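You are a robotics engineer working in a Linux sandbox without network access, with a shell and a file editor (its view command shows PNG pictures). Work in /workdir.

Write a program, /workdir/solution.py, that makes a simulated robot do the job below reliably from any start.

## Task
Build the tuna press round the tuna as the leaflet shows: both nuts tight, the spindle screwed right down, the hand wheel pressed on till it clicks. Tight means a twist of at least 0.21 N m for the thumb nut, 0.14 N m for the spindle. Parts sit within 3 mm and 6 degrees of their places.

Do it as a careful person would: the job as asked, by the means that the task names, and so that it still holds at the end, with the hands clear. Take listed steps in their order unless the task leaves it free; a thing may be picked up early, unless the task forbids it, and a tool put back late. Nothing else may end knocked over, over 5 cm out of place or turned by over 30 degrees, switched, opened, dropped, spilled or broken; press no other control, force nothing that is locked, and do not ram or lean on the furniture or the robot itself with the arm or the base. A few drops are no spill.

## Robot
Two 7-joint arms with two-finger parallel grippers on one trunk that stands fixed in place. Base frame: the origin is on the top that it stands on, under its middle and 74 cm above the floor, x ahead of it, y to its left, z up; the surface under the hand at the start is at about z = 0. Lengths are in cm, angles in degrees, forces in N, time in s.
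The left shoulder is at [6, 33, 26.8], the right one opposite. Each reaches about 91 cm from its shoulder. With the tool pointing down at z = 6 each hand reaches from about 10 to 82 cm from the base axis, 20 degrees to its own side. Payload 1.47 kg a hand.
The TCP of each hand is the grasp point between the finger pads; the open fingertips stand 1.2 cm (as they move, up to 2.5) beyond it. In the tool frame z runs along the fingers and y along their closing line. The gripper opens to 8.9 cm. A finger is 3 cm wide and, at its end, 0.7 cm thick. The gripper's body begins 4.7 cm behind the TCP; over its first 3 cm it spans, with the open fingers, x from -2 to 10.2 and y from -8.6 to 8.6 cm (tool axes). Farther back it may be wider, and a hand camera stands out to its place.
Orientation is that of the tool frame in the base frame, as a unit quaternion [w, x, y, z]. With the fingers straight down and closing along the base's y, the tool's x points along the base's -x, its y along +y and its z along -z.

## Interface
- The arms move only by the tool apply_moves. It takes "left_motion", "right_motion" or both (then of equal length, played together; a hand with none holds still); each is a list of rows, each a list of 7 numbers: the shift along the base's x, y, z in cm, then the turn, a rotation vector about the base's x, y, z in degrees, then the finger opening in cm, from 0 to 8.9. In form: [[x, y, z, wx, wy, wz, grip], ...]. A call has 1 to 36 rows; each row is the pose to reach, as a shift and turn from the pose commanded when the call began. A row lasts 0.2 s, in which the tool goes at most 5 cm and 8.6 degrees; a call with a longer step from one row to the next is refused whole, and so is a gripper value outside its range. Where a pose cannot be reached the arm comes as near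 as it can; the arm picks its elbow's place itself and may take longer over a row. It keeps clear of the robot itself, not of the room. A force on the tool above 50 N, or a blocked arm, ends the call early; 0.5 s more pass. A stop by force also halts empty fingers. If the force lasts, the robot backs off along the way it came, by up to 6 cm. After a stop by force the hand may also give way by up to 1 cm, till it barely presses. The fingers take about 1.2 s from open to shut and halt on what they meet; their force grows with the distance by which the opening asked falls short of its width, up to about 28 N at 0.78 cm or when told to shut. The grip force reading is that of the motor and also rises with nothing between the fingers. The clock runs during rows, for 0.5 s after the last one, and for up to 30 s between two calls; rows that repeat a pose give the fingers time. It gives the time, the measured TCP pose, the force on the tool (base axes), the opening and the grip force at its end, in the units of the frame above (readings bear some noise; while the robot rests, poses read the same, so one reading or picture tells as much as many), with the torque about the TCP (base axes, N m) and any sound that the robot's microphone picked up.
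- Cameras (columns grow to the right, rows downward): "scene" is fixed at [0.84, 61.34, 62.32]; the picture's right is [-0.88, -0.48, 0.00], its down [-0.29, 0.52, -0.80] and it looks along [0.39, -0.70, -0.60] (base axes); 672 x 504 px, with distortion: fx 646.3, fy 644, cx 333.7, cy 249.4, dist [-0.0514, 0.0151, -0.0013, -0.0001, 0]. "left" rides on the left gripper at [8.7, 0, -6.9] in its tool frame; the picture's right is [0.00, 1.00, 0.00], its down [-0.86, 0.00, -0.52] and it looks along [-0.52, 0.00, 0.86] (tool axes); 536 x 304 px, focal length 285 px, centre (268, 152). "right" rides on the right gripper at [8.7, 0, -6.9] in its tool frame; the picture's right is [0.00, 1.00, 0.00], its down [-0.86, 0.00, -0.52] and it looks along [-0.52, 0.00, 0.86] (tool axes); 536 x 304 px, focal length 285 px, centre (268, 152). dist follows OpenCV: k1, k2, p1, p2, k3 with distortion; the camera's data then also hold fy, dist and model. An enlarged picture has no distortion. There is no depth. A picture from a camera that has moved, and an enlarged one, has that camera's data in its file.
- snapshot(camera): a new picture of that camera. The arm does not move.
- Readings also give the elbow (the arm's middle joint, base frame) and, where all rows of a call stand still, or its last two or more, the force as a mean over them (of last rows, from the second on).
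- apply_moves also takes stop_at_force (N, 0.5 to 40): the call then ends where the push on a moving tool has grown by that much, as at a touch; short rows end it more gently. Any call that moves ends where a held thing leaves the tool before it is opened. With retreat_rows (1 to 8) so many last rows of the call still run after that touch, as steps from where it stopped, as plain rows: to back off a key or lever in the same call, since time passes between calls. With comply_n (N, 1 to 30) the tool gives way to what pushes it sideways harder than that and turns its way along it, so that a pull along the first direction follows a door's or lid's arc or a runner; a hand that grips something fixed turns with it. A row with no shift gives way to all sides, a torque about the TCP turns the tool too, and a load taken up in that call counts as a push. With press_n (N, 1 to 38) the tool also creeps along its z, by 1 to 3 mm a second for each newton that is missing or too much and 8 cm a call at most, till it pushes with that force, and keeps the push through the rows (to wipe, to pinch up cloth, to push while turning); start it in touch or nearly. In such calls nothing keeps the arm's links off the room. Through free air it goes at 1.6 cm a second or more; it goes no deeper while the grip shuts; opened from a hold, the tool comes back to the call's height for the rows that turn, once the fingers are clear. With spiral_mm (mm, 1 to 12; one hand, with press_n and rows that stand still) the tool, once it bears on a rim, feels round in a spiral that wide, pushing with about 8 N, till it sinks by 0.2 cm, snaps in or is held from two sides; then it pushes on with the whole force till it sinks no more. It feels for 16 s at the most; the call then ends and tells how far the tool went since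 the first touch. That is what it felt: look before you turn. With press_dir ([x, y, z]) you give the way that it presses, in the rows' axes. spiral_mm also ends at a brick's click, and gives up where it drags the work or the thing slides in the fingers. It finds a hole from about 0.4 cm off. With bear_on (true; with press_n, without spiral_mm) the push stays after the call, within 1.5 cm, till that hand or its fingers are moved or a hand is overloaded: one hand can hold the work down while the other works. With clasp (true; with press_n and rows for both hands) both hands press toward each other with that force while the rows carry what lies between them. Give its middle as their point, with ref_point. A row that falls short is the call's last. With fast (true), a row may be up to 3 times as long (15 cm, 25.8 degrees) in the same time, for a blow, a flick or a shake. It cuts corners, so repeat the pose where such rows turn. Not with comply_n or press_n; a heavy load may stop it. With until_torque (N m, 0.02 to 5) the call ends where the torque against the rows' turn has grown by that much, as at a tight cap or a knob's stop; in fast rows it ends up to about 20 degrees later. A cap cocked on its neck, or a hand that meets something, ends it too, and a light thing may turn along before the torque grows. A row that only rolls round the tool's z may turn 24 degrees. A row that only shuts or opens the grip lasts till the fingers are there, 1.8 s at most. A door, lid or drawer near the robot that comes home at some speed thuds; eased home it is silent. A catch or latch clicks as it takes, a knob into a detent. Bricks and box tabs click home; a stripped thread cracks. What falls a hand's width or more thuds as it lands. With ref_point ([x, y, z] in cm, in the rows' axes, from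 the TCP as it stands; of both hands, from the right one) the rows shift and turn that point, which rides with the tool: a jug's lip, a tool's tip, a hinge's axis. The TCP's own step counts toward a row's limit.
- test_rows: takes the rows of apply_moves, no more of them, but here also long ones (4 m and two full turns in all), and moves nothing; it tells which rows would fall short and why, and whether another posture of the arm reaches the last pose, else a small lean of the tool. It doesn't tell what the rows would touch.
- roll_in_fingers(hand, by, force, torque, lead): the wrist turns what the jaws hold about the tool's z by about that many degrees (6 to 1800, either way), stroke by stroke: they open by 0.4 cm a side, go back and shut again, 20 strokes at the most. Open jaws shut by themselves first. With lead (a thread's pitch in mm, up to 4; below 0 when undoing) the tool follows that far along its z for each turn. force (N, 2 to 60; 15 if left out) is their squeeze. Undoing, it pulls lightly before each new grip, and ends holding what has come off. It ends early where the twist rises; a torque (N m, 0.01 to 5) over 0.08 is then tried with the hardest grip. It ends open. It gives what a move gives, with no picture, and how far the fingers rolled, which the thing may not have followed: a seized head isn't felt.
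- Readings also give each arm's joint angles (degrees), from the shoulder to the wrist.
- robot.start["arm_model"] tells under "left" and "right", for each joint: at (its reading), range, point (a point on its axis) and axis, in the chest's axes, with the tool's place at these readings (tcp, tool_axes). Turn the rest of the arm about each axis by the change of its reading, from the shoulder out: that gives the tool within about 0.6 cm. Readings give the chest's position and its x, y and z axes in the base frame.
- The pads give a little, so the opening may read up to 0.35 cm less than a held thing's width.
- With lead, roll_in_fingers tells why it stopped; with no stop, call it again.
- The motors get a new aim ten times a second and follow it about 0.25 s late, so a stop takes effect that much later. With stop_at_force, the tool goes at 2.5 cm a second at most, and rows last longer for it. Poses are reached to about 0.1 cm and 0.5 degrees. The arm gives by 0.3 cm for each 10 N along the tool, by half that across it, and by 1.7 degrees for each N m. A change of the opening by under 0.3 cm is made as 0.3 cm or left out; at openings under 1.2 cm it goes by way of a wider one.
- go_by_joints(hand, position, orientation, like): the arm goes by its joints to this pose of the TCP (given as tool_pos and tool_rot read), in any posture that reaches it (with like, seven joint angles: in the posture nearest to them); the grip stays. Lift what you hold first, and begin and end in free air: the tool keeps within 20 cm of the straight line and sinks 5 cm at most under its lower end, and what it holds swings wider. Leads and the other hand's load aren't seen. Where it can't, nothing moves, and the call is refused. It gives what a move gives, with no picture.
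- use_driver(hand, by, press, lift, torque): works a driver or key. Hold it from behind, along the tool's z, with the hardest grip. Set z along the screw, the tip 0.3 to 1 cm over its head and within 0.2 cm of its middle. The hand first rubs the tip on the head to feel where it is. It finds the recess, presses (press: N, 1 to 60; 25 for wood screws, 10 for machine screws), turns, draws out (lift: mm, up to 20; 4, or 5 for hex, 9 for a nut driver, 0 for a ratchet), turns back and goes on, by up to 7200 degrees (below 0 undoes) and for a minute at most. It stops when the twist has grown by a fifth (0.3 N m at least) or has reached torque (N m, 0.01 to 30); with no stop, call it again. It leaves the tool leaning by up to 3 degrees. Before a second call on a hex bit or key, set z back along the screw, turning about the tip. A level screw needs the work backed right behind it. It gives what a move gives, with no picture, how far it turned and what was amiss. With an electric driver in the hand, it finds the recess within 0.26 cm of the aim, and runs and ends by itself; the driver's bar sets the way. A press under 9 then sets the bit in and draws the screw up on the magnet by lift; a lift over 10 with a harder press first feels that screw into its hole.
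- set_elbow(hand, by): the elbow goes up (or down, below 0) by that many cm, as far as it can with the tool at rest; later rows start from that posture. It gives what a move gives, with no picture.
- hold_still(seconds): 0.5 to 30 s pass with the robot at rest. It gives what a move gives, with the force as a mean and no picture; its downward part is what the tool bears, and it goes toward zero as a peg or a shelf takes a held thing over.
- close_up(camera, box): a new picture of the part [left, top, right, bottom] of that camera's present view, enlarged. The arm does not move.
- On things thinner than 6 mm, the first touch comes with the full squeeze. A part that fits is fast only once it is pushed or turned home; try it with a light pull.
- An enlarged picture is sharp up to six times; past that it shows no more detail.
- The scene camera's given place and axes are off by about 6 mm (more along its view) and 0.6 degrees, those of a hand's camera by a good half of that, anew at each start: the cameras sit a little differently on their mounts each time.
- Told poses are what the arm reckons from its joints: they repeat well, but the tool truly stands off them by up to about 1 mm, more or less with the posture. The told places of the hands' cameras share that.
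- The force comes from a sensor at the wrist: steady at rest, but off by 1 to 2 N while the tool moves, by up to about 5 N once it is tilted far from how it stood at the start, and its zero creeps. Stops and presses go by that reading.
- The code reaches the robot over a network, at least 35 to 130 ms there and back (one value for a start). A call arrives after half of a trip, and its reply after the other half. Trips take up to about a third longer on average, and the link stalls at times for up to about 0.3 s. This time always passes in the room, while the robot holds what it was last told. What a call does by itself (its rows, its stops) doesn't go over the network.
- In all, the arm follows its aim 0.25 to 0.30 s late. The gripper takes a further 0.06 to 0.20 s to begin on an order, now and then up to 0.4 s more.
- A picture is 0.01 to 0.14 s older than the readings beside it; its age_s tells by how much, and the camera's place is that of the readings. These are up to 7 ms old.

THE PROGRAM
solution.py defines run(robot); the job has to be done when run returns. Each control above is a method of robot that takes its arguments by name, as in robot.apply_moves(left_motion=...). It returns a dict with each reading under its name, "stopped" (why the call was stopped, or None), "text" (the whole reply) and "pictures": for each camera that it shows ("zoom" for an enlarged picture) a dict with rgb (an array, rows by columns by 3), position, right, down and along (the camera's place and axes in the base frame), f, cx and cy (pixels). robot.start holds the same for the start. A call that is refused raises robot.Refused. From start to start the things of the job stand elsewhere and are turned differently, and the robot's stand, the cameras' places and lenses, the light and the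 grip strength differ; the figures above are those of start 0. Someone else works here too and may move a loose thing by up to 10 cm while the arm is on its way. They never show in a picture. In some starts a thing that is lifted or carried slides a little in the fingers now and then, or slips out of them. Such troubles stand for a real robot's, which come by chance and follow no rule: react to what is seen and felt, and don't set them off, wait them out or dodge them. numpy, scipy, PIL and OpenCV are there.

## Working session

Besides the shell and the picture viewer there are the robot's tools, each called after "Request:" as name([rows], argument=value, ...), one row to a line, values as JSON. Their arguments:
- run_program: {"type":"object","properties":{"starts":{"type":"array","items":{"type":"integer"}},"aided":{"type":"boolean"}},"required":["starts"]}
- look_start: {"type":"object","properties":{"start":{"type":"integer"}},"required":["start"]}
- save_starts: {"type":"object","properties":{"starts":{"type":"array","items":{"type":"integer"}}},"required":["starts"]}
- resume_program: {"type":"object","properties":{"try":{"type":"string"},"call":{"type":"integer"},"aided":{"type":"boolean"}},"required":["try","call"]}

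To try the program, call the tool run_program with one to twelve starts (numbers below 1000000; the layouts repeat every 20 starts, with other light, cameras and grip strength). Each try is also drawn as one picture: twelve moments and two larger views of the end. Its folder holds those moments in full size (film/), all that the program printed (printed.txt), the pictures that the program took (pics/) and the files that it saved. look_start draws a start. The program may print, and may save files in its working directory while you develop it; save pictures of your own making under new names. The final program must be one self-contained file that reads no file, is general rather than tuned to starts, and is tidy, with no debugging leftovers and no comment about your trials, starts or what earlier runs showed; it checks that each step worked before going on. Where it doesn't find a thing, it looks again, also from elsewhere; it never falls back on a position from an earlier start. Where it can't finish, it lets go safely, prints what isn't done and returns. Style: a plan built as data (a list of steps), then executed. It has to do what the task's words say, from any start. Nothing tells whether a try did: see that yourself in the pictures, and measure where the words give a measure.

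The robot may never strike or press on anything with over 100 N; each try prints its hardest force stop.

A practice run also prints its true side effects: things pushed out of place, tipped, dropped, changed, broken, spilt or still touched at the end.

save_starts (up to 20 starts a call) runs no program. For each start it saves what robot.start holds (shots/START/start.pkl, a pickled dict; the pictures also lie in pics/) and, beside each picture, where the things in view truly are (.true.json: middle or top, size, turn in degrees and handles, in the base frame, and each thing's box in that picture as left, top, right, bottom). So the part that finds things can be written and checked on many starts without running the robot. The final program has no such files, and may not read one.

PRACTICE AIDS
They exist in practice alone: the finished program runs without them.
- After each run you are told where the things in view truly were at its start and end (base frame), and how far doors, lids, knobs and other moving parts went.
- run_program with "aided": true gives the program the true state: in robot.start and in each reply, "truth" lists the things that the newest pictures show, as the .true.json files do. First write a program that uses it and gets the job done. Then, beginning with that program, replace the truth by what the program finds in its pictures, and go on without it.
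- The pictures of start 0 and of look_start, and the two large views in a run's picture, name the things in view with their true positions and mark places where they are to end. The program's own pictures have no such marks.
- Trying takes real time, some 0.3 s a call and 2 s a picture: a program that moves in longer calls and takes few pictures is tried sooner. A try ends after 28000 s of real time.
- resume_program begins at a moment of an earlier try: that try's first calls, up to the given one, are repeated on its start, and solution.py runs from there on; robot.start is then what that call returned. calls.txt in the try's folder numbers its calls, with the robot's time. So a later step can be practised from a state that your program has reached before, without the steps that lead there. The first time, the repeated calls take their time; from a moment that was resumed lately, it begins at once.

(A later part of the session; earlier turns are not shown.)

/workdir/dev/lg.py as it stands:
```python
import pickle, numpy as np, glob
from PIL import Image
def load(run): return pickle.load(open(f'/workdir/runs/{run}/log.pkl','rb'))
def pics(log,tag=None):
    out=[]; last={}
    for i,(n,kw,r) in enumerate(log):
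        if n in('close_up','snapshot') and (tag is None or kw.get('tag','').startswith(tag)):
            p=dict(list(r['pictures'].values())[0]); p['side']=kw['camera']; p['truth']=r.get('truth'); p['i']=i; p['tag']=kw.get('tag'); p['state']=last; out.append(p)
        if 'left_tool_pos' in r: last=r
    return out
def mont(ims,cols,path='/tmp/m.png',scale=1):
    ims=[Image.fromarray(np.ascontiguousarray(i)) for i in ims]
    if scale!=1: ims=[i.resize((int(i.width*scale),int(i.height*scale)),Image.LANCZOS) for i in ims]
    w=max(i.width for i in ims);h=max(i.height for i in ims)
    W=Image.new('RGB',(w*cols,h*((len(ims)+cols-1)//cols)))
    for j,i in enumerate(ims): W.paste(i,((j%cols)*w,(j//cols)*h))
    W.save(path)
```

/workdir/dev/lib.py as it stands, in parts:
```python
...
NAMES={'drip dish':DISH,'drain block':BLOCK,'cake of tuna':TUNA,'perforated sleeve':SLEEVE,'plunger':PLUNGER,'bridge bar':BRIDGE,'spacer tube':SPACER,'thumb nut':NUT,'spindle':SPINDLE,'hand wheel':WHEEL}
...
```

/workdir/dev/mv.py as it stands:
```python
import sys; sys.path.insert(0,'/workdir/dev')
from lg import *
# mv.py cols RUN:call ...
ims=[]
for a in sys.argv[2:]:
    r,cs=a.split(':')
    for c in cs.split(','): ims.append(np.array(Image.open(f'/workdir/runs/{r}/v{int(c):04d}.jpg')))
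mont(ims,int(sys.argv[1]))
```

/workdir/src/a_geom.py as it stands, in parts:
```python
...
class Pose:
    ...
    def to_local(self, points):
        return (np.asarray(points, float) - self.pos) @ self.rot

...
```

Request:
run_program(starts=[0,1,2,5,8,14], aided=true)

```text
start 0: the program ran to its end; ended at 964 s after 436 calls; force stops 0; side effects: press spindle is still touched; picture: runs/017_start0/film.png
truly, at the start (base frame, cm): drip dish middle [35.0, 12.0, 2.2], turned -90.0 degrees; drain block middle [34.0, 24.0, 2.3], turned -90.0 degrees; cake of tuna middle [44.6, 15.1, 2.7], turned -93.0 degrees; perforated sleeve middle [45.7, 7.0, 4.4], turned 149.0 degrees; plunger middle [26.8, -23.9, 2.9], turned 10.0 degrees; bridge bar middle [47.5, -33.5, 3.3], turned -90.0 degrees; spacer tube middle [40.0, -33.0, 5.9], turned -90.0 degrees; spacer tube middle [40.0, -39.0, 5.9], turned -90.0 degrees; thumb nut middle [29.4, -32.8, 2.0], turned 16.0 degrees; thumb nut middle [35.4, -43.1, 2.0], turned 175.0 degrees; spindle middle [41.7, -19.7, 2.7], turned 133.0 degrees; hand wheel middle [43.7, -6.9, 2.1], turned 89.0 degrees; press plinth middle [31.0, -8.0, 8.5], turned -90.0 degrees; press parts board middle [36.0, -8.0, 1.4], turned -90.0 degrees; tuna press leaflet middle [62.3, -11.3, 13.3], turned -90.0 degrees
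truly, at the end (base frame, cm): drip dish middle [31.0, -8.0, 5.2], turned -67.0 degrees; drain block middle [31.0, -8.0, 5.7], turned 163.0 degrees; cake of tuna middle [31.0, -8.1, 8.2], turned -161.0 degrees; perforated sleeve middle [31.0, -8.1, 7.8], turned 81.0 degrees; plunger middle [31.0, -8.1, 11.4], turned -28.0 degrees; bridge bar middle [30.9, -8.0, 14.4], turned -90.0 degrees; spacer tube middle [31.0, -16.0, 8.8], turned -77.0 degrees; spacer tube middle [30.9, 0.0, 8.8], turned -68.0 degrees; thumb nut middle [31.0, -16.0, 15.4], turned 11.0 degrees; thumb nut middle [30.9, 0.0, 15.4], turned -174.0 degrees; spindle middle [40.0, -24.4, 5.2], turned 97.0 degrees; hand wheel middle [43.7, -6.9, 2.1], turned 89.0 degrees; press parts board middle [36.0, -8.0, 1.4], turned -90.0 degrees; press plinth middle [31.0, -8.0, 8.5], turned -90.0 degrees; tuna press leaflet middle [62.3, -11.3, 13.3], turned -90.0 degrees
 436 TROUBLE the spindle does not go down
Stopped because the spindle does not go down. Not built in: spindle, hand wheel
real s 1886 calls 437

start 1: the program ran to its end; ended at 1333 s after 619 calls; force stops 0; side effects: none; picture: runs/017_start1/film.png
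truly, at the start (base frame, cm): drip dish middle [35.0, 12.0, 2.2], turned -90.0 degrees; drain block middle [35.7, 22.2, 2.3], turned 6.0 degrees; cake of tuna middle [47.3, 9.1, 2.7], turned -54.0 degrees; perforated sleeve middle [52.3, 21.0, 4.1], turned -81.0 degrees; plunger middle [27.5, -26.9, 2.9], turned -18.0 degrees; bridge bar middle [47.5, -33.5, 3.3], turned -90.0 degrees; spacer tube middle [40.0, -33.0, 5.9], turned -90.0 degrees; spacer tube middle [40.0, -39.0, 5.9], turned -90.0 degrees; thumb nut middle [26.3, -34.9, 2.0], turned 137.0 degrees; thumb nut middle [25.9, -41.0, 2.0], turned -52.0 degrees; spindle middle [40.0, -25.0, 3.6], turned -90.0 degrees; hand wheel middle [45.3, -16.9, 2.1], turned -58.0 degrees; press plinth middle [31.0, -8.0, 8.5], turned -90.0 degrees; press parts board middle [36.0, -8.0, 1.4], turned -90.0 degrees; tuna press leaflet middle [62.4, -11.1, 13.3], turned -90.0 degrees
truly, at the end (base frame, cm): drip dish middle [31.0, -8.1, 5.2], turned -67.0 degrees; drain block middle [31.0, -8.0, 5.7], turned -47.0 degrees; cake of tuna middle [31.0, -8.0, 8.2], turned -122.0 degrees; perforated sleeve middle [31.0, -8.1, 7.8], turned -58.0 degrees; plunger middle [30.9, -8.1, 11.4], turned -71.0 degrees; bridge bar middle [31.0, -8.0, 14.4], turned -90.0 degrees; spacer tube middle [31.0, 0.0, 8.8], turned -68.0 degrees; spacer tube middle [31.0, -15.9, 8.8], turned -68.0 degrees; thumb nut middle [31.0, 0.0, 15.4], turned 114.0 degrees; thumb nut middle [31.0, -16.0, 15.4], turned 3.0 degrees; spindle middle [31.0, -8.0, 15.6], turned -62.0 degrees; hand wheel middle [45.4, -16.9, 2.1], turned -58.0 degrees; tuna press leaflet middle [62.4, -11.1, 13.3], turned -90.0 degrees; press plinth middle [31.0, -8.0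, 8.5], turned -90.0 degrees
 383 TROUBLE the fingers did not get the hand wheel
 418 TROUBLE the fingers did not get the hand wheel
 453 TROUBLE the fingers did not get the hand wheel
 488 TROUBLE the fingers did not get the hand wheel
 523 TROUBLE the fingers did not get the hand wheel
 558 TROUBLE the fingers did not get the hand wheel
 593 TROUBLE the fingers did not get the hand wheel
Stopped because the hand wheel could not be built in. Not built in: hand wheel
real s 2095 calls 620

start 2: the program ran to its end; ended at 889 s after 512 calls; force stops 0; side effects: none; picture: runs/017_start2/film.png
truly, at the start (base frame, cm): drip dish middle [35.0, 17.0, 2.2], turned -90.0 degrees; drain block middle [34.0, 29.0, 2.3], turned -90.0 degrees; cake of tuna middle [47.4, 17.5, 2.7], turned 35.0 degrees; perforated sleeve middle [52.8, 27.2, 4.0], turned -48.0 degrees; plunger middle [35.7, -41.6, 2.9], turned 78.0 degrees; bridge bar middle [47.5, -28.5, 3.3], turned -90.0 degrees; spacer tube middle [40.0, -28.0, 5.9], turned -90.0 degrees; spacer tube middle [40.0, -34.0, 5.9], turned -90.0 degrees; thumb nut middle [22.6, -22.1, 2.0], turned 134.0 degrees; thumb nut middle [35.3, -31.7, 2.0], turned -169.0 degrees; spindle middle [38.5, -17.2, 2.7], turned 160.0 degrees; hand wheel middle [44.4, -9.9, 2.1], turned 28.0 degrees; press plinth middle [31.0, -3.0, 8.5], turned -90.0 degrees; press parts board middle [36.0, -3.0, 1.4], turned -90.0 degrees; tuna press leaflet middle [63.0, -3.0, 13.3], turned -90.0 degrees
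truly, at the end (base frame, cm): drip dish middle [31.1, -3.0, 5.2], turned -158.0 degrees; drain block middle [31.2, -3.0, 5.7], turned -113.0 degrees; cake of tuna middle [31.2, -3.0, 8.2], turned -33.0 degrees; perforated sleeve middle [31.2, -2.9, 7.8], turned -56.0 degrees; plunger middle [31.2, -3.0, 11.4], turned 100.0 degrees; bridge bar middle [31.0, -3.0, 14.4], turned -90.0 degrees; spacer tube middle [31.0, 5.1, 8.8], turned -80.0 degrees; spacer tube middle [31.0, -11.0, 8.9], turned -69.0 degrees; thumb nut middle [22.6, -22.1, 2.0], turned 134.0 degrees; thumb nut middle [31.0, 5.0, 15.4], turned -143.0 degrees; spindle middle [38.4, -17.4, 2.7], turned -112.0 degrees; hand wheel middle [44.4, -9.9, 2.1], turned 28.0 degrees; press plinth middle [31.0, -3.0, 8.5], turned -90.0 degrees
 299 TROUBLE the left arm cannot go there: it found no way there; nothing moved
 327 TROUBLE the left arm cannot go there: it found no way there; nothing moved
 355 TROUBLE the left arm cannot go there: it found no way there; nothing moved
 383 TROUBLE the left arm cannot go there: it found no way there; nothing moved
 411 TROUBLE the left arm cannot go there: it found no way there; nothing moved
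 439 TROUBLE the left arm cannot go there: it found no way there; nothing moved
 467 TROUBLE the left arm cannot go there: it found no way there; nothing moved
Stopped because the thumb nut could not be built in. Not built in: thumb nut, spindle, hand wheel
real s 1219 calls 492

start 5: the program ran to its end; ended at 1172 s after 488 calls; force stops 0; side effects: none; picture: runs/017_start5/film.png
truly, at the start (base frame, cm): drip dish middle [30.0, 22.0, 2.2], turned -90.0 degrees; drain block middle [29.3, 31.2, 2.3], turned 88.0 degrees; cake of tuna middle [40.8, 17.7, 2.7], turned -170.0 degrees; perforated sleeve middle [41.3, 26.1, 4.4], turned 9.0 degrees; plunger middle [20.4, -27.6, 2.9], turned -170.0 degrees; bridge bar middle [42.5, -23.5, 3.3], turned -90.0 degrees; spacer tube middle [35.0, -23.0, 5.9], turned -90.0 degrees; spacer tube middle [35.0, -29.0, 5.9], turned -90.0 degrees; thumb nut middle [19.3, -20.8, 2.0], turned 70.0 degrees; thumb nut middle [30.5, -30.7, 2.0], turned 70.0 degrees; spindle middle [35.0, -15.0, 3.6], turned -90.0 degrees; hand wheel middle [40.6, 4.1, 2.1], turned 135.0 degrees; press plinth middle [26.0, 2.0, 8.5], turned -90.0 degrees; press parts board middle [31.0, 2.0, 1.4], turned -90.0 degrees; tuna press leaflet middle [57.9, 1.3, 13.3], turned -91.0 degrees
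truly, at the end (base frame, cm): drip dish middle [26.1, 1.9, 5.2], turned -67.0 degrees; drain block middle [26.1, 1.9, 5.7], turned 140.0 degrees; cake of tuna middle [26.1, 1.9, 8.2], turned 124.0 degrees; perforated sleeve middle [26.1, 1.9, 7.8], turned -59.0 degrees; plunger middle [26.0, 1.9, 11.4], turned -178.0 degrees; bridge bar middle [26.0, 2.0, 14.4], turned -90.0 degrees; spacer tube middle [26.0, 10.0, 8.8], turned -68.0 degrees; spacer tube middle [26.0, -6.0, 8.8], turned -68.0 degrees; thumb nut middle [26.0, -6.0, 15.4], turned 137.0 degrees; thumb nut middle [26.0, 10.0, 15.4], turned 110.0 degrees; spindle middle [26.0, 2.0, 15.6], turned -79.0 degrees; hand wheel middle [26.0, 2.0, 17.6], turned 88.0 degrees
 129 TROUBLE the tuna slipped out of the fingers
 395 TROUBLE the fingers did not get the hand wheel
 431 TROUBLE the fingers did not get the hand wheel
The press is built.
real s 2015 calls 489

start 8: the program ran to its end; ended at 1277 s after 590 calls; force stops 0; side effects: none; picture: runs/017_start8/film.png
truly, at the start (base frame, cm): drip dish middle [33.2, 10.9, 2.2], turned -88.0 degrees; drain block middle [54.1, 25.2, 1.1], turned -28.0 degrees; cake of tuna middle [48.5, 13.0, 2.7], turned 90.0 degrees; perforated sleeve middle [45.0, 22.0, 4.4], turned -90.0 degrees; bridge bar middle [47.5, -33.5, 3.3], turned -90.0 degrees; spacer tube middle [40.0, -33.0, 5.9], turned -90.0 degrees; spacer tube middle [40.0, -39.0, 5.9], turned -90.0 degrees; thumb nut middle [35.3, -38.0, 2.0], turned -118.0 degrees; thumb nut middle [36.6, -43.8, 2.0], turned -73.0 degrees; spindle middle [40.0, -25.0, 3.6], turned -90.0 degrees; hand wheel middle [44.6, -5.4, 2.1], turned -25.0 degrees; press plinth middle [31.0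, -8.0, 8.5], turned -90.0 degrees; press parts board middle [36.0, -8.0, 1.4], turned -90.0 degrees; tuna press leaflet middle [63.0, -8.0, 13.3], turned -90.0 degrees
truly, at the end (base frame, cm): drip dish middle [31.1, -8.0, 5.2], turned -65.0 degrees; drain block middle [31.0, -8.0, 5.7], turned -141.0 degrees; cake of tuna middle [31.0, -8.0, 8.2], turned 23.0 degrees; perforated sleeve middle [31.0, -8.1, 7.8], turned -157.0 degrees; plunger middle [31.0, -8.1, 11.4], turned -141.0 degrees; bridge bar middle [31.1, -8.0, 14.4], turned -90.0 degrees; spacer tube middle [31.1, 0.0, 8.8], turned -68.0 degrees; spacer tube middle [31.1, -16.0, 8.8], turned -68.0 degrees; thumb nut middle [31.0, -16.0, 15.4], turned -126.0 degrees; thumb nut middle [31.0, 0.0, 15.4], turned -67.0 degrees; spindle middle [31.1, -8.0, 15.6], turned -77.0 degrees; hand wheel middle [44.8, -5.4, 2.1], turned -25.0 degrees; press plinth middle [31.0, -8.0, 8.5], turned -90.0 degrees
 354 TROUBLE the fingers did not get the hand wheel
 389 TROUBLE the fingers did not get the hand wheel
 425 TROUBLE the fingers did not get the hand wheel
 459 TROUBLE the fingers did not get the hand wheel
 495 TROUBLE the fingers did not get the hand wheel
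 529 TROUBLE the fingers did not get the hand wheel
 565 TROUBLE the fingers did not get the hand wheel
Stopped because the hand wheel could not be built in. Not built in: hand wheel
real s 1988 calls 591

start 14: the program ran to its end; ended at 160 s after 104 calls; force stops 0; side effects: press drain is still touched; picture: runs/017_start14/film.png
truly, at the start (base frame, cm): drip dish middle [30.0, 22.0, 2.2], turned -90.0 degrees; drain block middle [29.0, 34.0, 2.3], turned -90.0 degrees; cake of tuna middle [42.8, 24.1, 2.7], turned -50.0 degrees; perforated sleeve middle [45.9, 34.2, 4.4], turned 21.0 degrees; plunger middle [19.4, -24.8, 2.9], turned 176.0 degrees; bridge bar middle [42.5, -23.5, 3.3], turned -90.0 degrees; spacer tube middle [35.0, -23.0, 5.9], turned -90.0 degrees; spacer tube middle [35.0, -29.0, 5.9], turned -90.0 degrees; thumb nut middle [29.3, -26.1, 2.0], turned -10.0 degrees; thumb nut middle [28.9, -40.9, 0.8], turned 75.0 degrees; spindle middle [33.0, -18.5, 2.7], turned 92.0 degrees; hand wheel middle [41.3, -4.0, 2.1], turned -131.0 degrees; tuna press leaflet middle [58.2, -0.5, 13.3], turned -90.0 degrees; press parts board middle [31.0, 2.0, 1.4], turned -90.0 degrees; press plinth middle [26.0, 2.0, 8.5], turned -90.0 degrees
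truly, at the end (base frame, cm): drip dish middle [26.0, 2.0, 5.2], turned -67.0 degrees; drain block middle [28.9, 33.9, 4.2], turned -90.0 degrees; cake of tuna middle [42.8, 24.1, 2.7], turned -50.0 degrees; perforated sleeve middle [45.9, 34.2, 4.4], turned 21.0 degrees; bridge bar middle [42.5, -23.5, 3.3], turned -90.0 degrees; spacer tube middle [35.0, -29.0, 5.9], turned -90.0 degrees; thumb nut middle [29.3, -26.1, 2.0], turned -10.0 degrees; thumb nut middle [28.9, -40.9, 0.8], turned 75.0 degrees; hand wheel middle [41.3, -4.0, 2.1], turned -131.0 degrees; press plinth middle [26.0, 2.0, 8.5], turned -90.0 degrees; press parts board middle [31.0, 2.0, 1.4], turned -90.0 degrees; tuna press leaflet middle [58.2, -0.5, 13.3], turned -90.0 degrees
 104 TROUBLE the right hand finds no free way
Stopped because the right hand finds no free way. Not built in: drain block, tuna, sleeve, plunger, spacer, spacer, bridge, thumb nut, thumb nut, spindle, hand wheel
real s 228 calls 105
```

```bash
cd /workdir/runs; echo == 0; sed -n '/fetch spindle/,$p' 017_start0/dbg.txt | cut -c1-150 | head -34; echo == 5;  sed -n '/fetch spindle/,$p' 017_start5/dbg.txt | grep -v "still there" | cut -c1-170; echo == 2; grep -m4 -B1 refused 017_start2/dbg.txt | cut -c1-220; echo == 14; tail -5 017_start14/dbg.txt | cut -c1-200
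```

```text
== 0
 323 fetch spindle right tilt 42 width 3.00 yaw 140.00 to [9.00 -17.00 1.20]
 329 look spindle 0.51 [41.51 -19.59 2.67] 90.00 -48.00
 333 gripped 2.97 [-1.00 -0.60 0.70] [-0.04 -0.03 -0.02]
 339 in hand spindle 0.50 0.00 [-0.91 0.00 0.41] -3.94
 341   over [0.00 -0.05 2.12] [0.14 0.01 -0.18]
 342   lower [0.00 -0.03 1.75] [-0.30 0.30 1.20] stopped in row 6 (righ
 343   push [0.01 -0.02 1.75] [-0.90 -0.20 4.00] [-0.23 0.07 -0.06]
 345   lower [0.00 -0.03 1.75] [0.10 0.10 1.40] stopped in row 3 (righ
 346   push [0.01 -0.02 1.75] [-0.80 -0.30 4.10] [-0.23 0.06 -0.06]
 348   lower [-0.08 -0.07 1.73] [0.20 0.00 1.30] stopped in row 3 (righ
 349   push [-0.07 -0.06 1.73] [-0.60 -0.20 4.00] [-0.22 0.07 -0.08]
 352   lower [-0.06 0.07 1.75] [-0.10 0.00 1.20] stopped in row 5 (righ
 353   push [-0.05 0.07 1.75] [-0.80 -0.30 3.90] [-0.24 0.04 -0.06]
 355   lower [-0.14 0.03 1.77] [0.00 0.10 1.10] stopped in row 3 (righ
 356   push [-0.13 0.03 1.76] [-0.70 -0.10 3.90] [-0.26 0.04 -0.06]
 358   lower [-0.14 0.03 1.77] [0.00 0.00 1.10] stopped in row 3 (righ
 359   push [-0.13 0.04 1.76] [-0.80 -0.20 3.80] [-0.26 0.05 -0.06]
 361   lower [-0.21 -0.01 1.76] [-0.10 0.20 1.10] stopped in row 3 (righ
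 362   push [-0.20 -0.01 1.75] [-0.80 -0.10 3.90] [-0.27 0.05 -0.06]
 364   lower [-0.21 -0.01 1.76] [-0.10 0.10 1.20] stopped in row 3 (righ
 365   push [-0.20 0.00 1.75] [-0.80 0.00 3.90] [-0.28 0.05 -0.06]
 367   lower [-0.23 0.00 1.76] [-0.20 0.30 1.10] stopped in row 3 (righ
 368   push [-0.22 0.01 1.75] [-0.90 -0.10 3.90] [-0.26 0.05 -0.06]
 370   lower [-0.31 -0.01 1.77] [0.20 0.10 1.00] stopped in row 2 (righ
 371   push [-0.31 0.00 1.76] [-0.50 -0.30 3.80] [-0.25 0.06 -0.08]
 374   lower [0.05 -0.15 1.73] [-0.30 0.30 1.30] stopped in row 5 (righ
 375   push [0.05 -0.14 1.73] [-1.10 -0.10 4.10] [-0.24 0.00 -0.04]
 377   lower [-0.04 -0.19 1.74] [0.00 0.30 1.30] stopped in row 3 (righ
 378   push [-0.04 -0.18 1.74] [-0.70 -0.10 4.10] [-0.24 0.05 -0.05]
 380   lower [-0.04 -0.19 1.74] [0.00 0.10 1.40] stopped in row 3 (righ
 381   push [-0.04 -0.18 1.74] [-0.70 -0.20 4.10] [-0.24 0.06 -0.06]
 383   lower [-0.12 -0.21 1.73] [0.00 0.30 1.30] stopped in row 3 (righ
 384   push [-0.12 -0.20 1.73] [-0.50 -0.10 4.10] [-0.24 0.08 -0.07]
 387   lower [0.10 0.17 1.77] [-0.30 0.50 1.10] stopped in row 5 (righ
== 5
 358 fetch spindle right tilt 0 width 3.00 yaw 112.49 to [-0.10 -0.03 14.75]
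 364 look spindle 0.43 [34.91 -14.95 3.60] 0.00 89.99
 368 gripped 2.99 [0.20 -0.30 0.40] [0.01 0.04 -0.02]
 373 in hand spindle 0.57 0.52 [-0.19 0.00 0.08] -0.79
 375   over [0.05 -0.05 1.07] [-0.04 -0.11 -0.11]
 376   lower [0.06 0.01 0.23] [-0.90 -0.30 0.40] stopped in row 11 (rig
 377   push [-0.02 -0.02 0.02] [-2.10 -0.20 -1.60] [0.11 0.06 -0.01]
 379   lower [-0.02 -0.05 -0.00] [-0.30 0.00 1.00] stopped in row 3 (righ
 380   roll 0.68 None ['fingers rolled: 720.0', 'strokes: 5']
 381   roll 1.53 None ['fingers rolled: 720.0', 'strokes: 6']
 382   roll 1.55 the twist at the wrist rose to the torque asked for ['fingers rolled: 1.0', 'strokes: 2', 'stopped: the twist at the wrist rose to the torque asked for']
 386 look spindle 0.62 [25.96 1.94 15.60] 0.00 -77.11
 386 SEAT spindle [0.07 -0.03 13.20]
 386 fetch hand wheel right tilt 0 width 5.30 yaw 136.49 to [-0.07 -0.12 17.60]
 391 look hand wheel 0.69 [40.47 4.17 2.05] 0.00 112.68
 395 gripped 5.80 [0.40 0.20 0.20] [-0.05 0.01 -0.02]
 395 TROUBLE the fingers did not get the hand wheel
 421 spot hand wheel 0.69 [40.52 4.06 2.05] 0.00
 421 fetch hand wheel left tilt 0 width 5.30 yaw -133.51 to [0.07 -0.03 17.60]
 427 look hand wheel 0.60 [40.56 4.09 2.05] 0.00 112.36
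 431 gripped 5.80 [0.10 0.10 -0.40] [-0.00 -0.01 0.02]
 431 TROUBLE the fingers did not get the hand wheel
 456 spot hand wheel 0.71 [40.52 4.06 2.05] 0.00
 456 fetch hand wheel left tilt 0 width 5.30 yaw -88.51 to [0.07 -0.03 17.60]
 462 look hand wheel 0.69 [40.62 4.10 2.05] 0.00 112.36
 466 gripped 5.59 [0.00 0.00 -0.30] [0.01 0.01 0.03]
 471 in hand hand wheel 0.68 0.60 [-0.06 0.00 0.10] 0.45
 473   over [-0.00 -0.00 0.90] [0.11 0.04 0.04]
 474   lower [-0.01 -0.02 0.07] [0.00 0.00 0.90] stopped in row 9 (left
 480   press 8 [26.13 1.99 20.97] [-0.50 1.90 7.00] None 
 481   press 16 [26.14 1.98 20.96] [-2.80 5.60 15.00] None 
 482   press 24 [26.14 1.96 20.95] [-5.70 10.10 24.70] None 
 483   !! apply_moves ['heard: snap']
 483   press 30 [26.12 1.98 20.87] [-7.90 13.20 29.80] snap 
 487 look hand wheel 0.69 [26.04 2.00 17.60] 0.00 66.03
 487 SEAT hand wheel [0.02 -0.06 16.75]
== 2
 295 fetch thumb nut left tilt 0 width 3.00 yaw -172.34 to [0.00 -8.00 15.45]
 297 refused it found no way there; nothing moved [-12.00 -33.00 -0.00 125.00 -0.00 88.00 -13.00] [73.00 24.00 0.00 99.00 -0.00 57.00 -99.00]
 298 refused it found no way there; nothing moved [28.00 -5.00 2.00 112.00 0.00 72.00 -56.00] [73.00 24.00 0.00 99.00 -0.00 57.00 -99.00]
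 299 refused it found no way there; nothing moved [49.00 10.00 3.00 106.00 -0.00 65.00 -77.00] [73.00 24.00 0.00 99.00 -0.00 57.00 -99.00]
--
 323 fetch thumb nut left tilt 0 width 3.00 yaw -172.34 to [0.00 -8.00 15.45]
 325 refused it found no way there; nothing moved [-12.00 -32.00 -0.00 125.00 -0.00 88.00 -13.00] [73.00 24.00 0.00 99.00 -0.00 57.00 -99.00]
== 14
  93 SEAT drip dish [-0.04 -0.00 4.20]
  93 fetch drain block right tilt 0 width 5.30 yaw 142.50 to [-0.10 -0.02 4.60]
  99 look drain block 0.71 [28.93 34.02 2.25] 0.00 90.00
 103 gripped 5.28 [0.00 0.00 0.80] [-0.03 -0.03 -0.01]
 104 TROUBLE the right hand finds no free way
```

```bash
cd /workdir/runs; python3 /workdir/dev/mv.py 3 017_start0:329,339 017_start5:391,471,487,364
```

```text
(no output)
```

View /tmp/m.png

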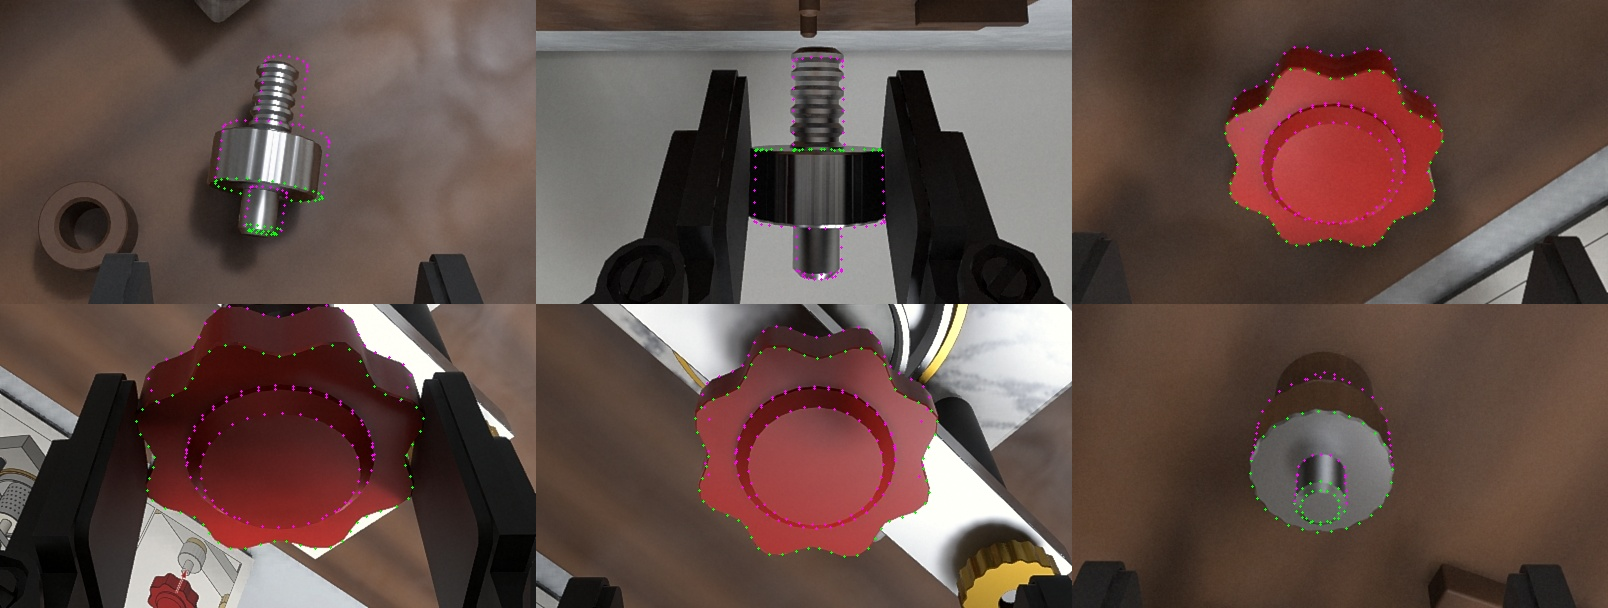

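View /workdir/runs/017_start0/film.png

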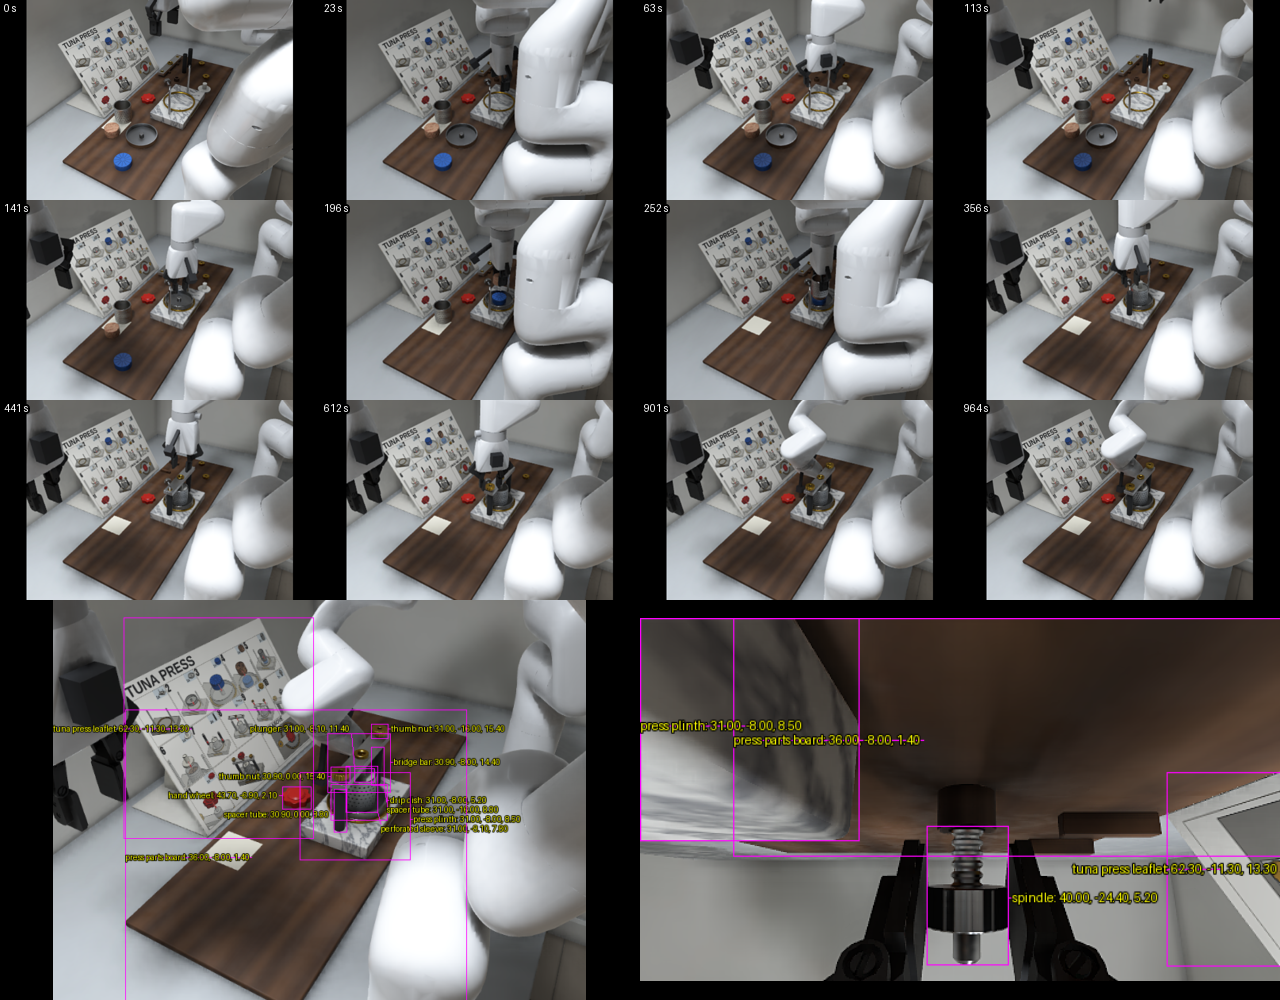

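```bash
cd /workdir/dev; cat > t21.py <<'E'
# true in-hand pose at each look during a hold
from lib import *
import sys,re
inv={v.name:k for k,v in NAMES.items()}
def tool(r,sd):
    w,x,y,z=r[f'{sd}_tool_rot']; return Pose(np.array(r[f'{sd}_tool_pos']),Rotation.from_quat([x,y,z,w]).as_matrix())
for run in sys.argv[1:]:
    l=load(run); print('==',run)
    for line in open(f'/workdir/runs/{run}/dbg.txt'):
        m=re.match(r'\s*(\d+) fetch (.*) (left|right) tilt (\S+)',line)
        if m: name,sd,tilt=m[2],m[3],m[4]
        m=re.match(r'\s*(\d+) look \D+ [\d.]+ \[(.*?)\]',line)
        if m: seen=np.array(m[2].split(),float); T=[t for t in l[int(m[1])][2]['truth'] if t['name']==inv[name]]; true0=min(T,key=lambda t:np.linalg.norm(t['centre']-seen)) if T else None
        m=re.match(r'\s*(\d+) gripped',line)
        if m: g=tool(l[int(m[1])][2],sd); nominal=g.to_local(seen)*[1,0,1]; t0=g.to_local(true0['centre'])
        m=re.match(r'\s*(\d+) in hand \D+(.*)',line)
        if m:
            i=int(m[1]); p=tool(l[i-1][2],sd); T=[t for t in l[i][2]['truth'] if t['name']==inv[name]]
            if not T: print(i,name,'no truth'); continue
            t=min(T,key=lambda t:np.linalg.norm(t['centre']-p.pos))
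            print(i,name[-7:],sd[0],tilt,'seen-true',(nominal-t0)[[0,2]],'true-nominal',p.to_local(t['centre'])-nominal,'tilt',t['tilt'],'| fit',m[2].strip())
E
python3 t21.py 017_start0 017_start5 017_start8 | cut -c1-170
```

```text
== 017_start0
86 ip dish r 0 seen-true [0.13 0.  ] true-nominal [-0.13  0.01  0.05] tilt 0 | fit 0.57 0.58 [-0.03 -0.00 0.06] -0.11
110 n block l 0 seen-true [-0.02  0.05] true-nominal [-0.01  0.01 -0.02] tilt 0 | fit 0.56 0.57 [0.00 0.00 -0.06] -0.55
133 tuna l 0 seen-true [ 0.19 -0.  ] true-nominal [-0.17  0.02 -0.05] tilt 0 | fit 0.39 0.26 [-0.92 0.00 0.69] -4.43
162 sleeve l 0 seen-true [0.01 0.02] true-nominal [-0.03  0.02  0.02] tilt 0 | fit 0.59 0.54 [0.01 0.00 0.17] 0.65
187 plunger l 0 seen-true [-0.06 -0.  ] true-nominal [ 0.07 -0.05 -0.03] tilt 0 | fit 0.54 0.47 [-0.12 0.00 0.22] 2.03
208 spacer r 0 seen-true [0.09 0.05] true-nominal [-0.12  0.08 -0.03] tilt 0 | fit 0.70 0.63 [-0.21 0.00 0.24] 1.09
233 spacer r 0 seen-true [0.08 0.05] true-nominal [-0.13 -0.04 -0.05] tilt 1 | fit 0.68 0.58 [-0.21 0.00 0.33] 1.97
263 bridge r 0 seen-true [ 0.06 -0.  ] true-nominal [-0.02 -0.   -0.06] tilt 0 | fit 0.43 0.44 [-0.03 0.00 0.04] -1.41
286 umb nut r 0 seen-true [0.09 0.05] true-nominal [-0.05  0.   -0.01] tilt 0 | fit 0.61 0.60 [-0.29 0.00 0.25] -1.82
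312 umb nut l 0 seen-true [-0.1   0.05] true-nominal [ 0.13  0.02 -0.02] tilt 0 | fit 0.69 0.65 [-0.14 0.00 0.12] -0.07
339 spindle r 42 seen-true [0.2  0.22] true-nominal [-0.12  0.01 -0.17] tilt 1 | fit 0.50 0.00 [-0.91 0.00 0.41] -3.94
== 017_start5
86 ip dish r 0 seen-true [0.09 0.  ] true-nominal [-0.08  0.11  0.08] tilt 0 | fit 0.60 0.61 [0.01 -0.00 0.00] 0.55
109 n block r 0 seen-true [-0.01  0.05] true-nominal [-0.04  0.07  0.04] tilt 0 | fit 0.64 0.62 [0.00 0.00 0.02] -3.86
170 tuna l 0 seen-true [ 0.18 -0.  ] true-nominal [-0.18  0.06  0.04] tilt 0 | fit 0.45 0.27 [-0.69 0.00 0.59] -3.09
199 sleeve l 0 seen-true [0.06 0.02] true-nominal [-0.09  0.   -0.01] tilt 0 | fit 0.60 0.58 [-0.05 0.00 0.14] 0.60
224 plunger l 0 seen-true [0.12 0.  ] true-nominal [-0.15 -0.    0.01] tilt 0 | fit 0.67 0.66 [-0.13 0.00 0.12] -0.18
245 spacer r 0 seen-true [0.07 0.05] true-nominal [-0.04  0.09 -0.05] tilt 0 | fit 0.68 0.62 [-0.15 0.00 0.25] 1.35
270 spacer r 0 seen-true [0.06 0.05] true-nominal [-0.07  0.06 -0.02] tilt 0 | fit 0.70 0.62 [-0.18 0.00 0.23] 1.43
299 bridge r 0 seen-true [ 0.08 -0.  ] true-nominal [0.03 0.08 0.44] tilt 0 | fit 0.43 0.30 [-0.02 0.00 0.47] 0.12
321 umb nut r 0 seen-true [0.03 0.05] true-nominal [-0.12  0.05  0.02] tilt 0 | fit 0.72 0.72 [-0.19 -0.00 0.14] 0.17
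347 umb nut l 0 seen-true [0.06 0.05] true-nominal [-0.02  0.07  0.05] tilt 0 | fit 0.61 0.57 [-0.14 0.00 0.14] 0.35
373 spindle r 0 seen-true [ 0.08 -0.  ] true-nominal [-0.11  0.05 -0.04] tilt 0 | fit 0.57 0.52 [-0.19 0.00 0.08] -0.79
471 d wheel l 0 seen-true [0.   0.05] true-nominal [-0.04  0.04 -0.01] tilt 0 | fit 0.68 0.60 [-0.06 0.00 0.10] 0.45
== 017_start8
86 ip dish r 0 seen-true [-0.01  0.  ] true-nominal [ 0.02  0.01 -0.04] tilt 0 | fit 0.66 0.67 [0.04 0.00 -0.03] -0.24
110 n block l 0 seen-true [-0.01  0.05] true-nominal [ 0.01 -0.02 -0.06] tilt 0 | fit 0.63 0.60 [0.09 0.00 -0.10] 0.16
133 tuna l 0 seen-true [0.14 0.  ] true-nominal [-0.16  0.05 -0.02] tilt 0 | fit 0.47 0.29 [-0.95 -0.00 0.69] -4.08
162 sleeve l 0 seen-true [-0.01  0.02] true-nominal [-0.02  0.04 -0.04] tilt 0 | fit 0.53 0.47 [-0.03 0.00 0.21] 1.64
187 plunger l 0 seen-true [-0.06 -0.  ] true-nominal [ 0.04 -0.04 -0.02] tilt 0 | fit 0.55 0.50 [-0.04 0.00 0.14] 2.61
208 spacer r 0 seen-true [0.01 0.05] true-nominal [0.02 0.03 0.04] tilt 0 | fit 0.69 0.63 [-0.18 0.00 0.24] 0.98
233 spacer r 0 seen-true [-0.01  0.05] true-nominal [ 0.06 -0.04 -0.04] tilt 0 | fit 0.62 0.60 [-0.13 0.00 0.17] 0.83
260 bridge r 0 seen-true [ 0.05 -0.  ] true-nominal [-0.03  0.01  0.06] tilt 0 | fit 0.44 0.44 [-0.02 0.00 0.04] 0.68
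282 umb nut r 0 seen-true [0.03 0.05] true-nominal [-0.08 -0.01 -0.06] tilt 0 | fit 0.74 0.70 [-0.26 0.00 0.17] -0.71
307 umb nut r 0 seen-true [0.07 0.05] true-nominal [-0.09  0.04 -0.03] tilt 0 | fit 0.61 0.58 [-0.35 0.00 0.34] -1.60
332 spindle r 0 seen-true [ 0. -0.] true-nominal [ 0.04 -0.02 -0.04] tilt 0 | fit 0.58 0.54 [0.03 0.00 0.07] 1.33
```

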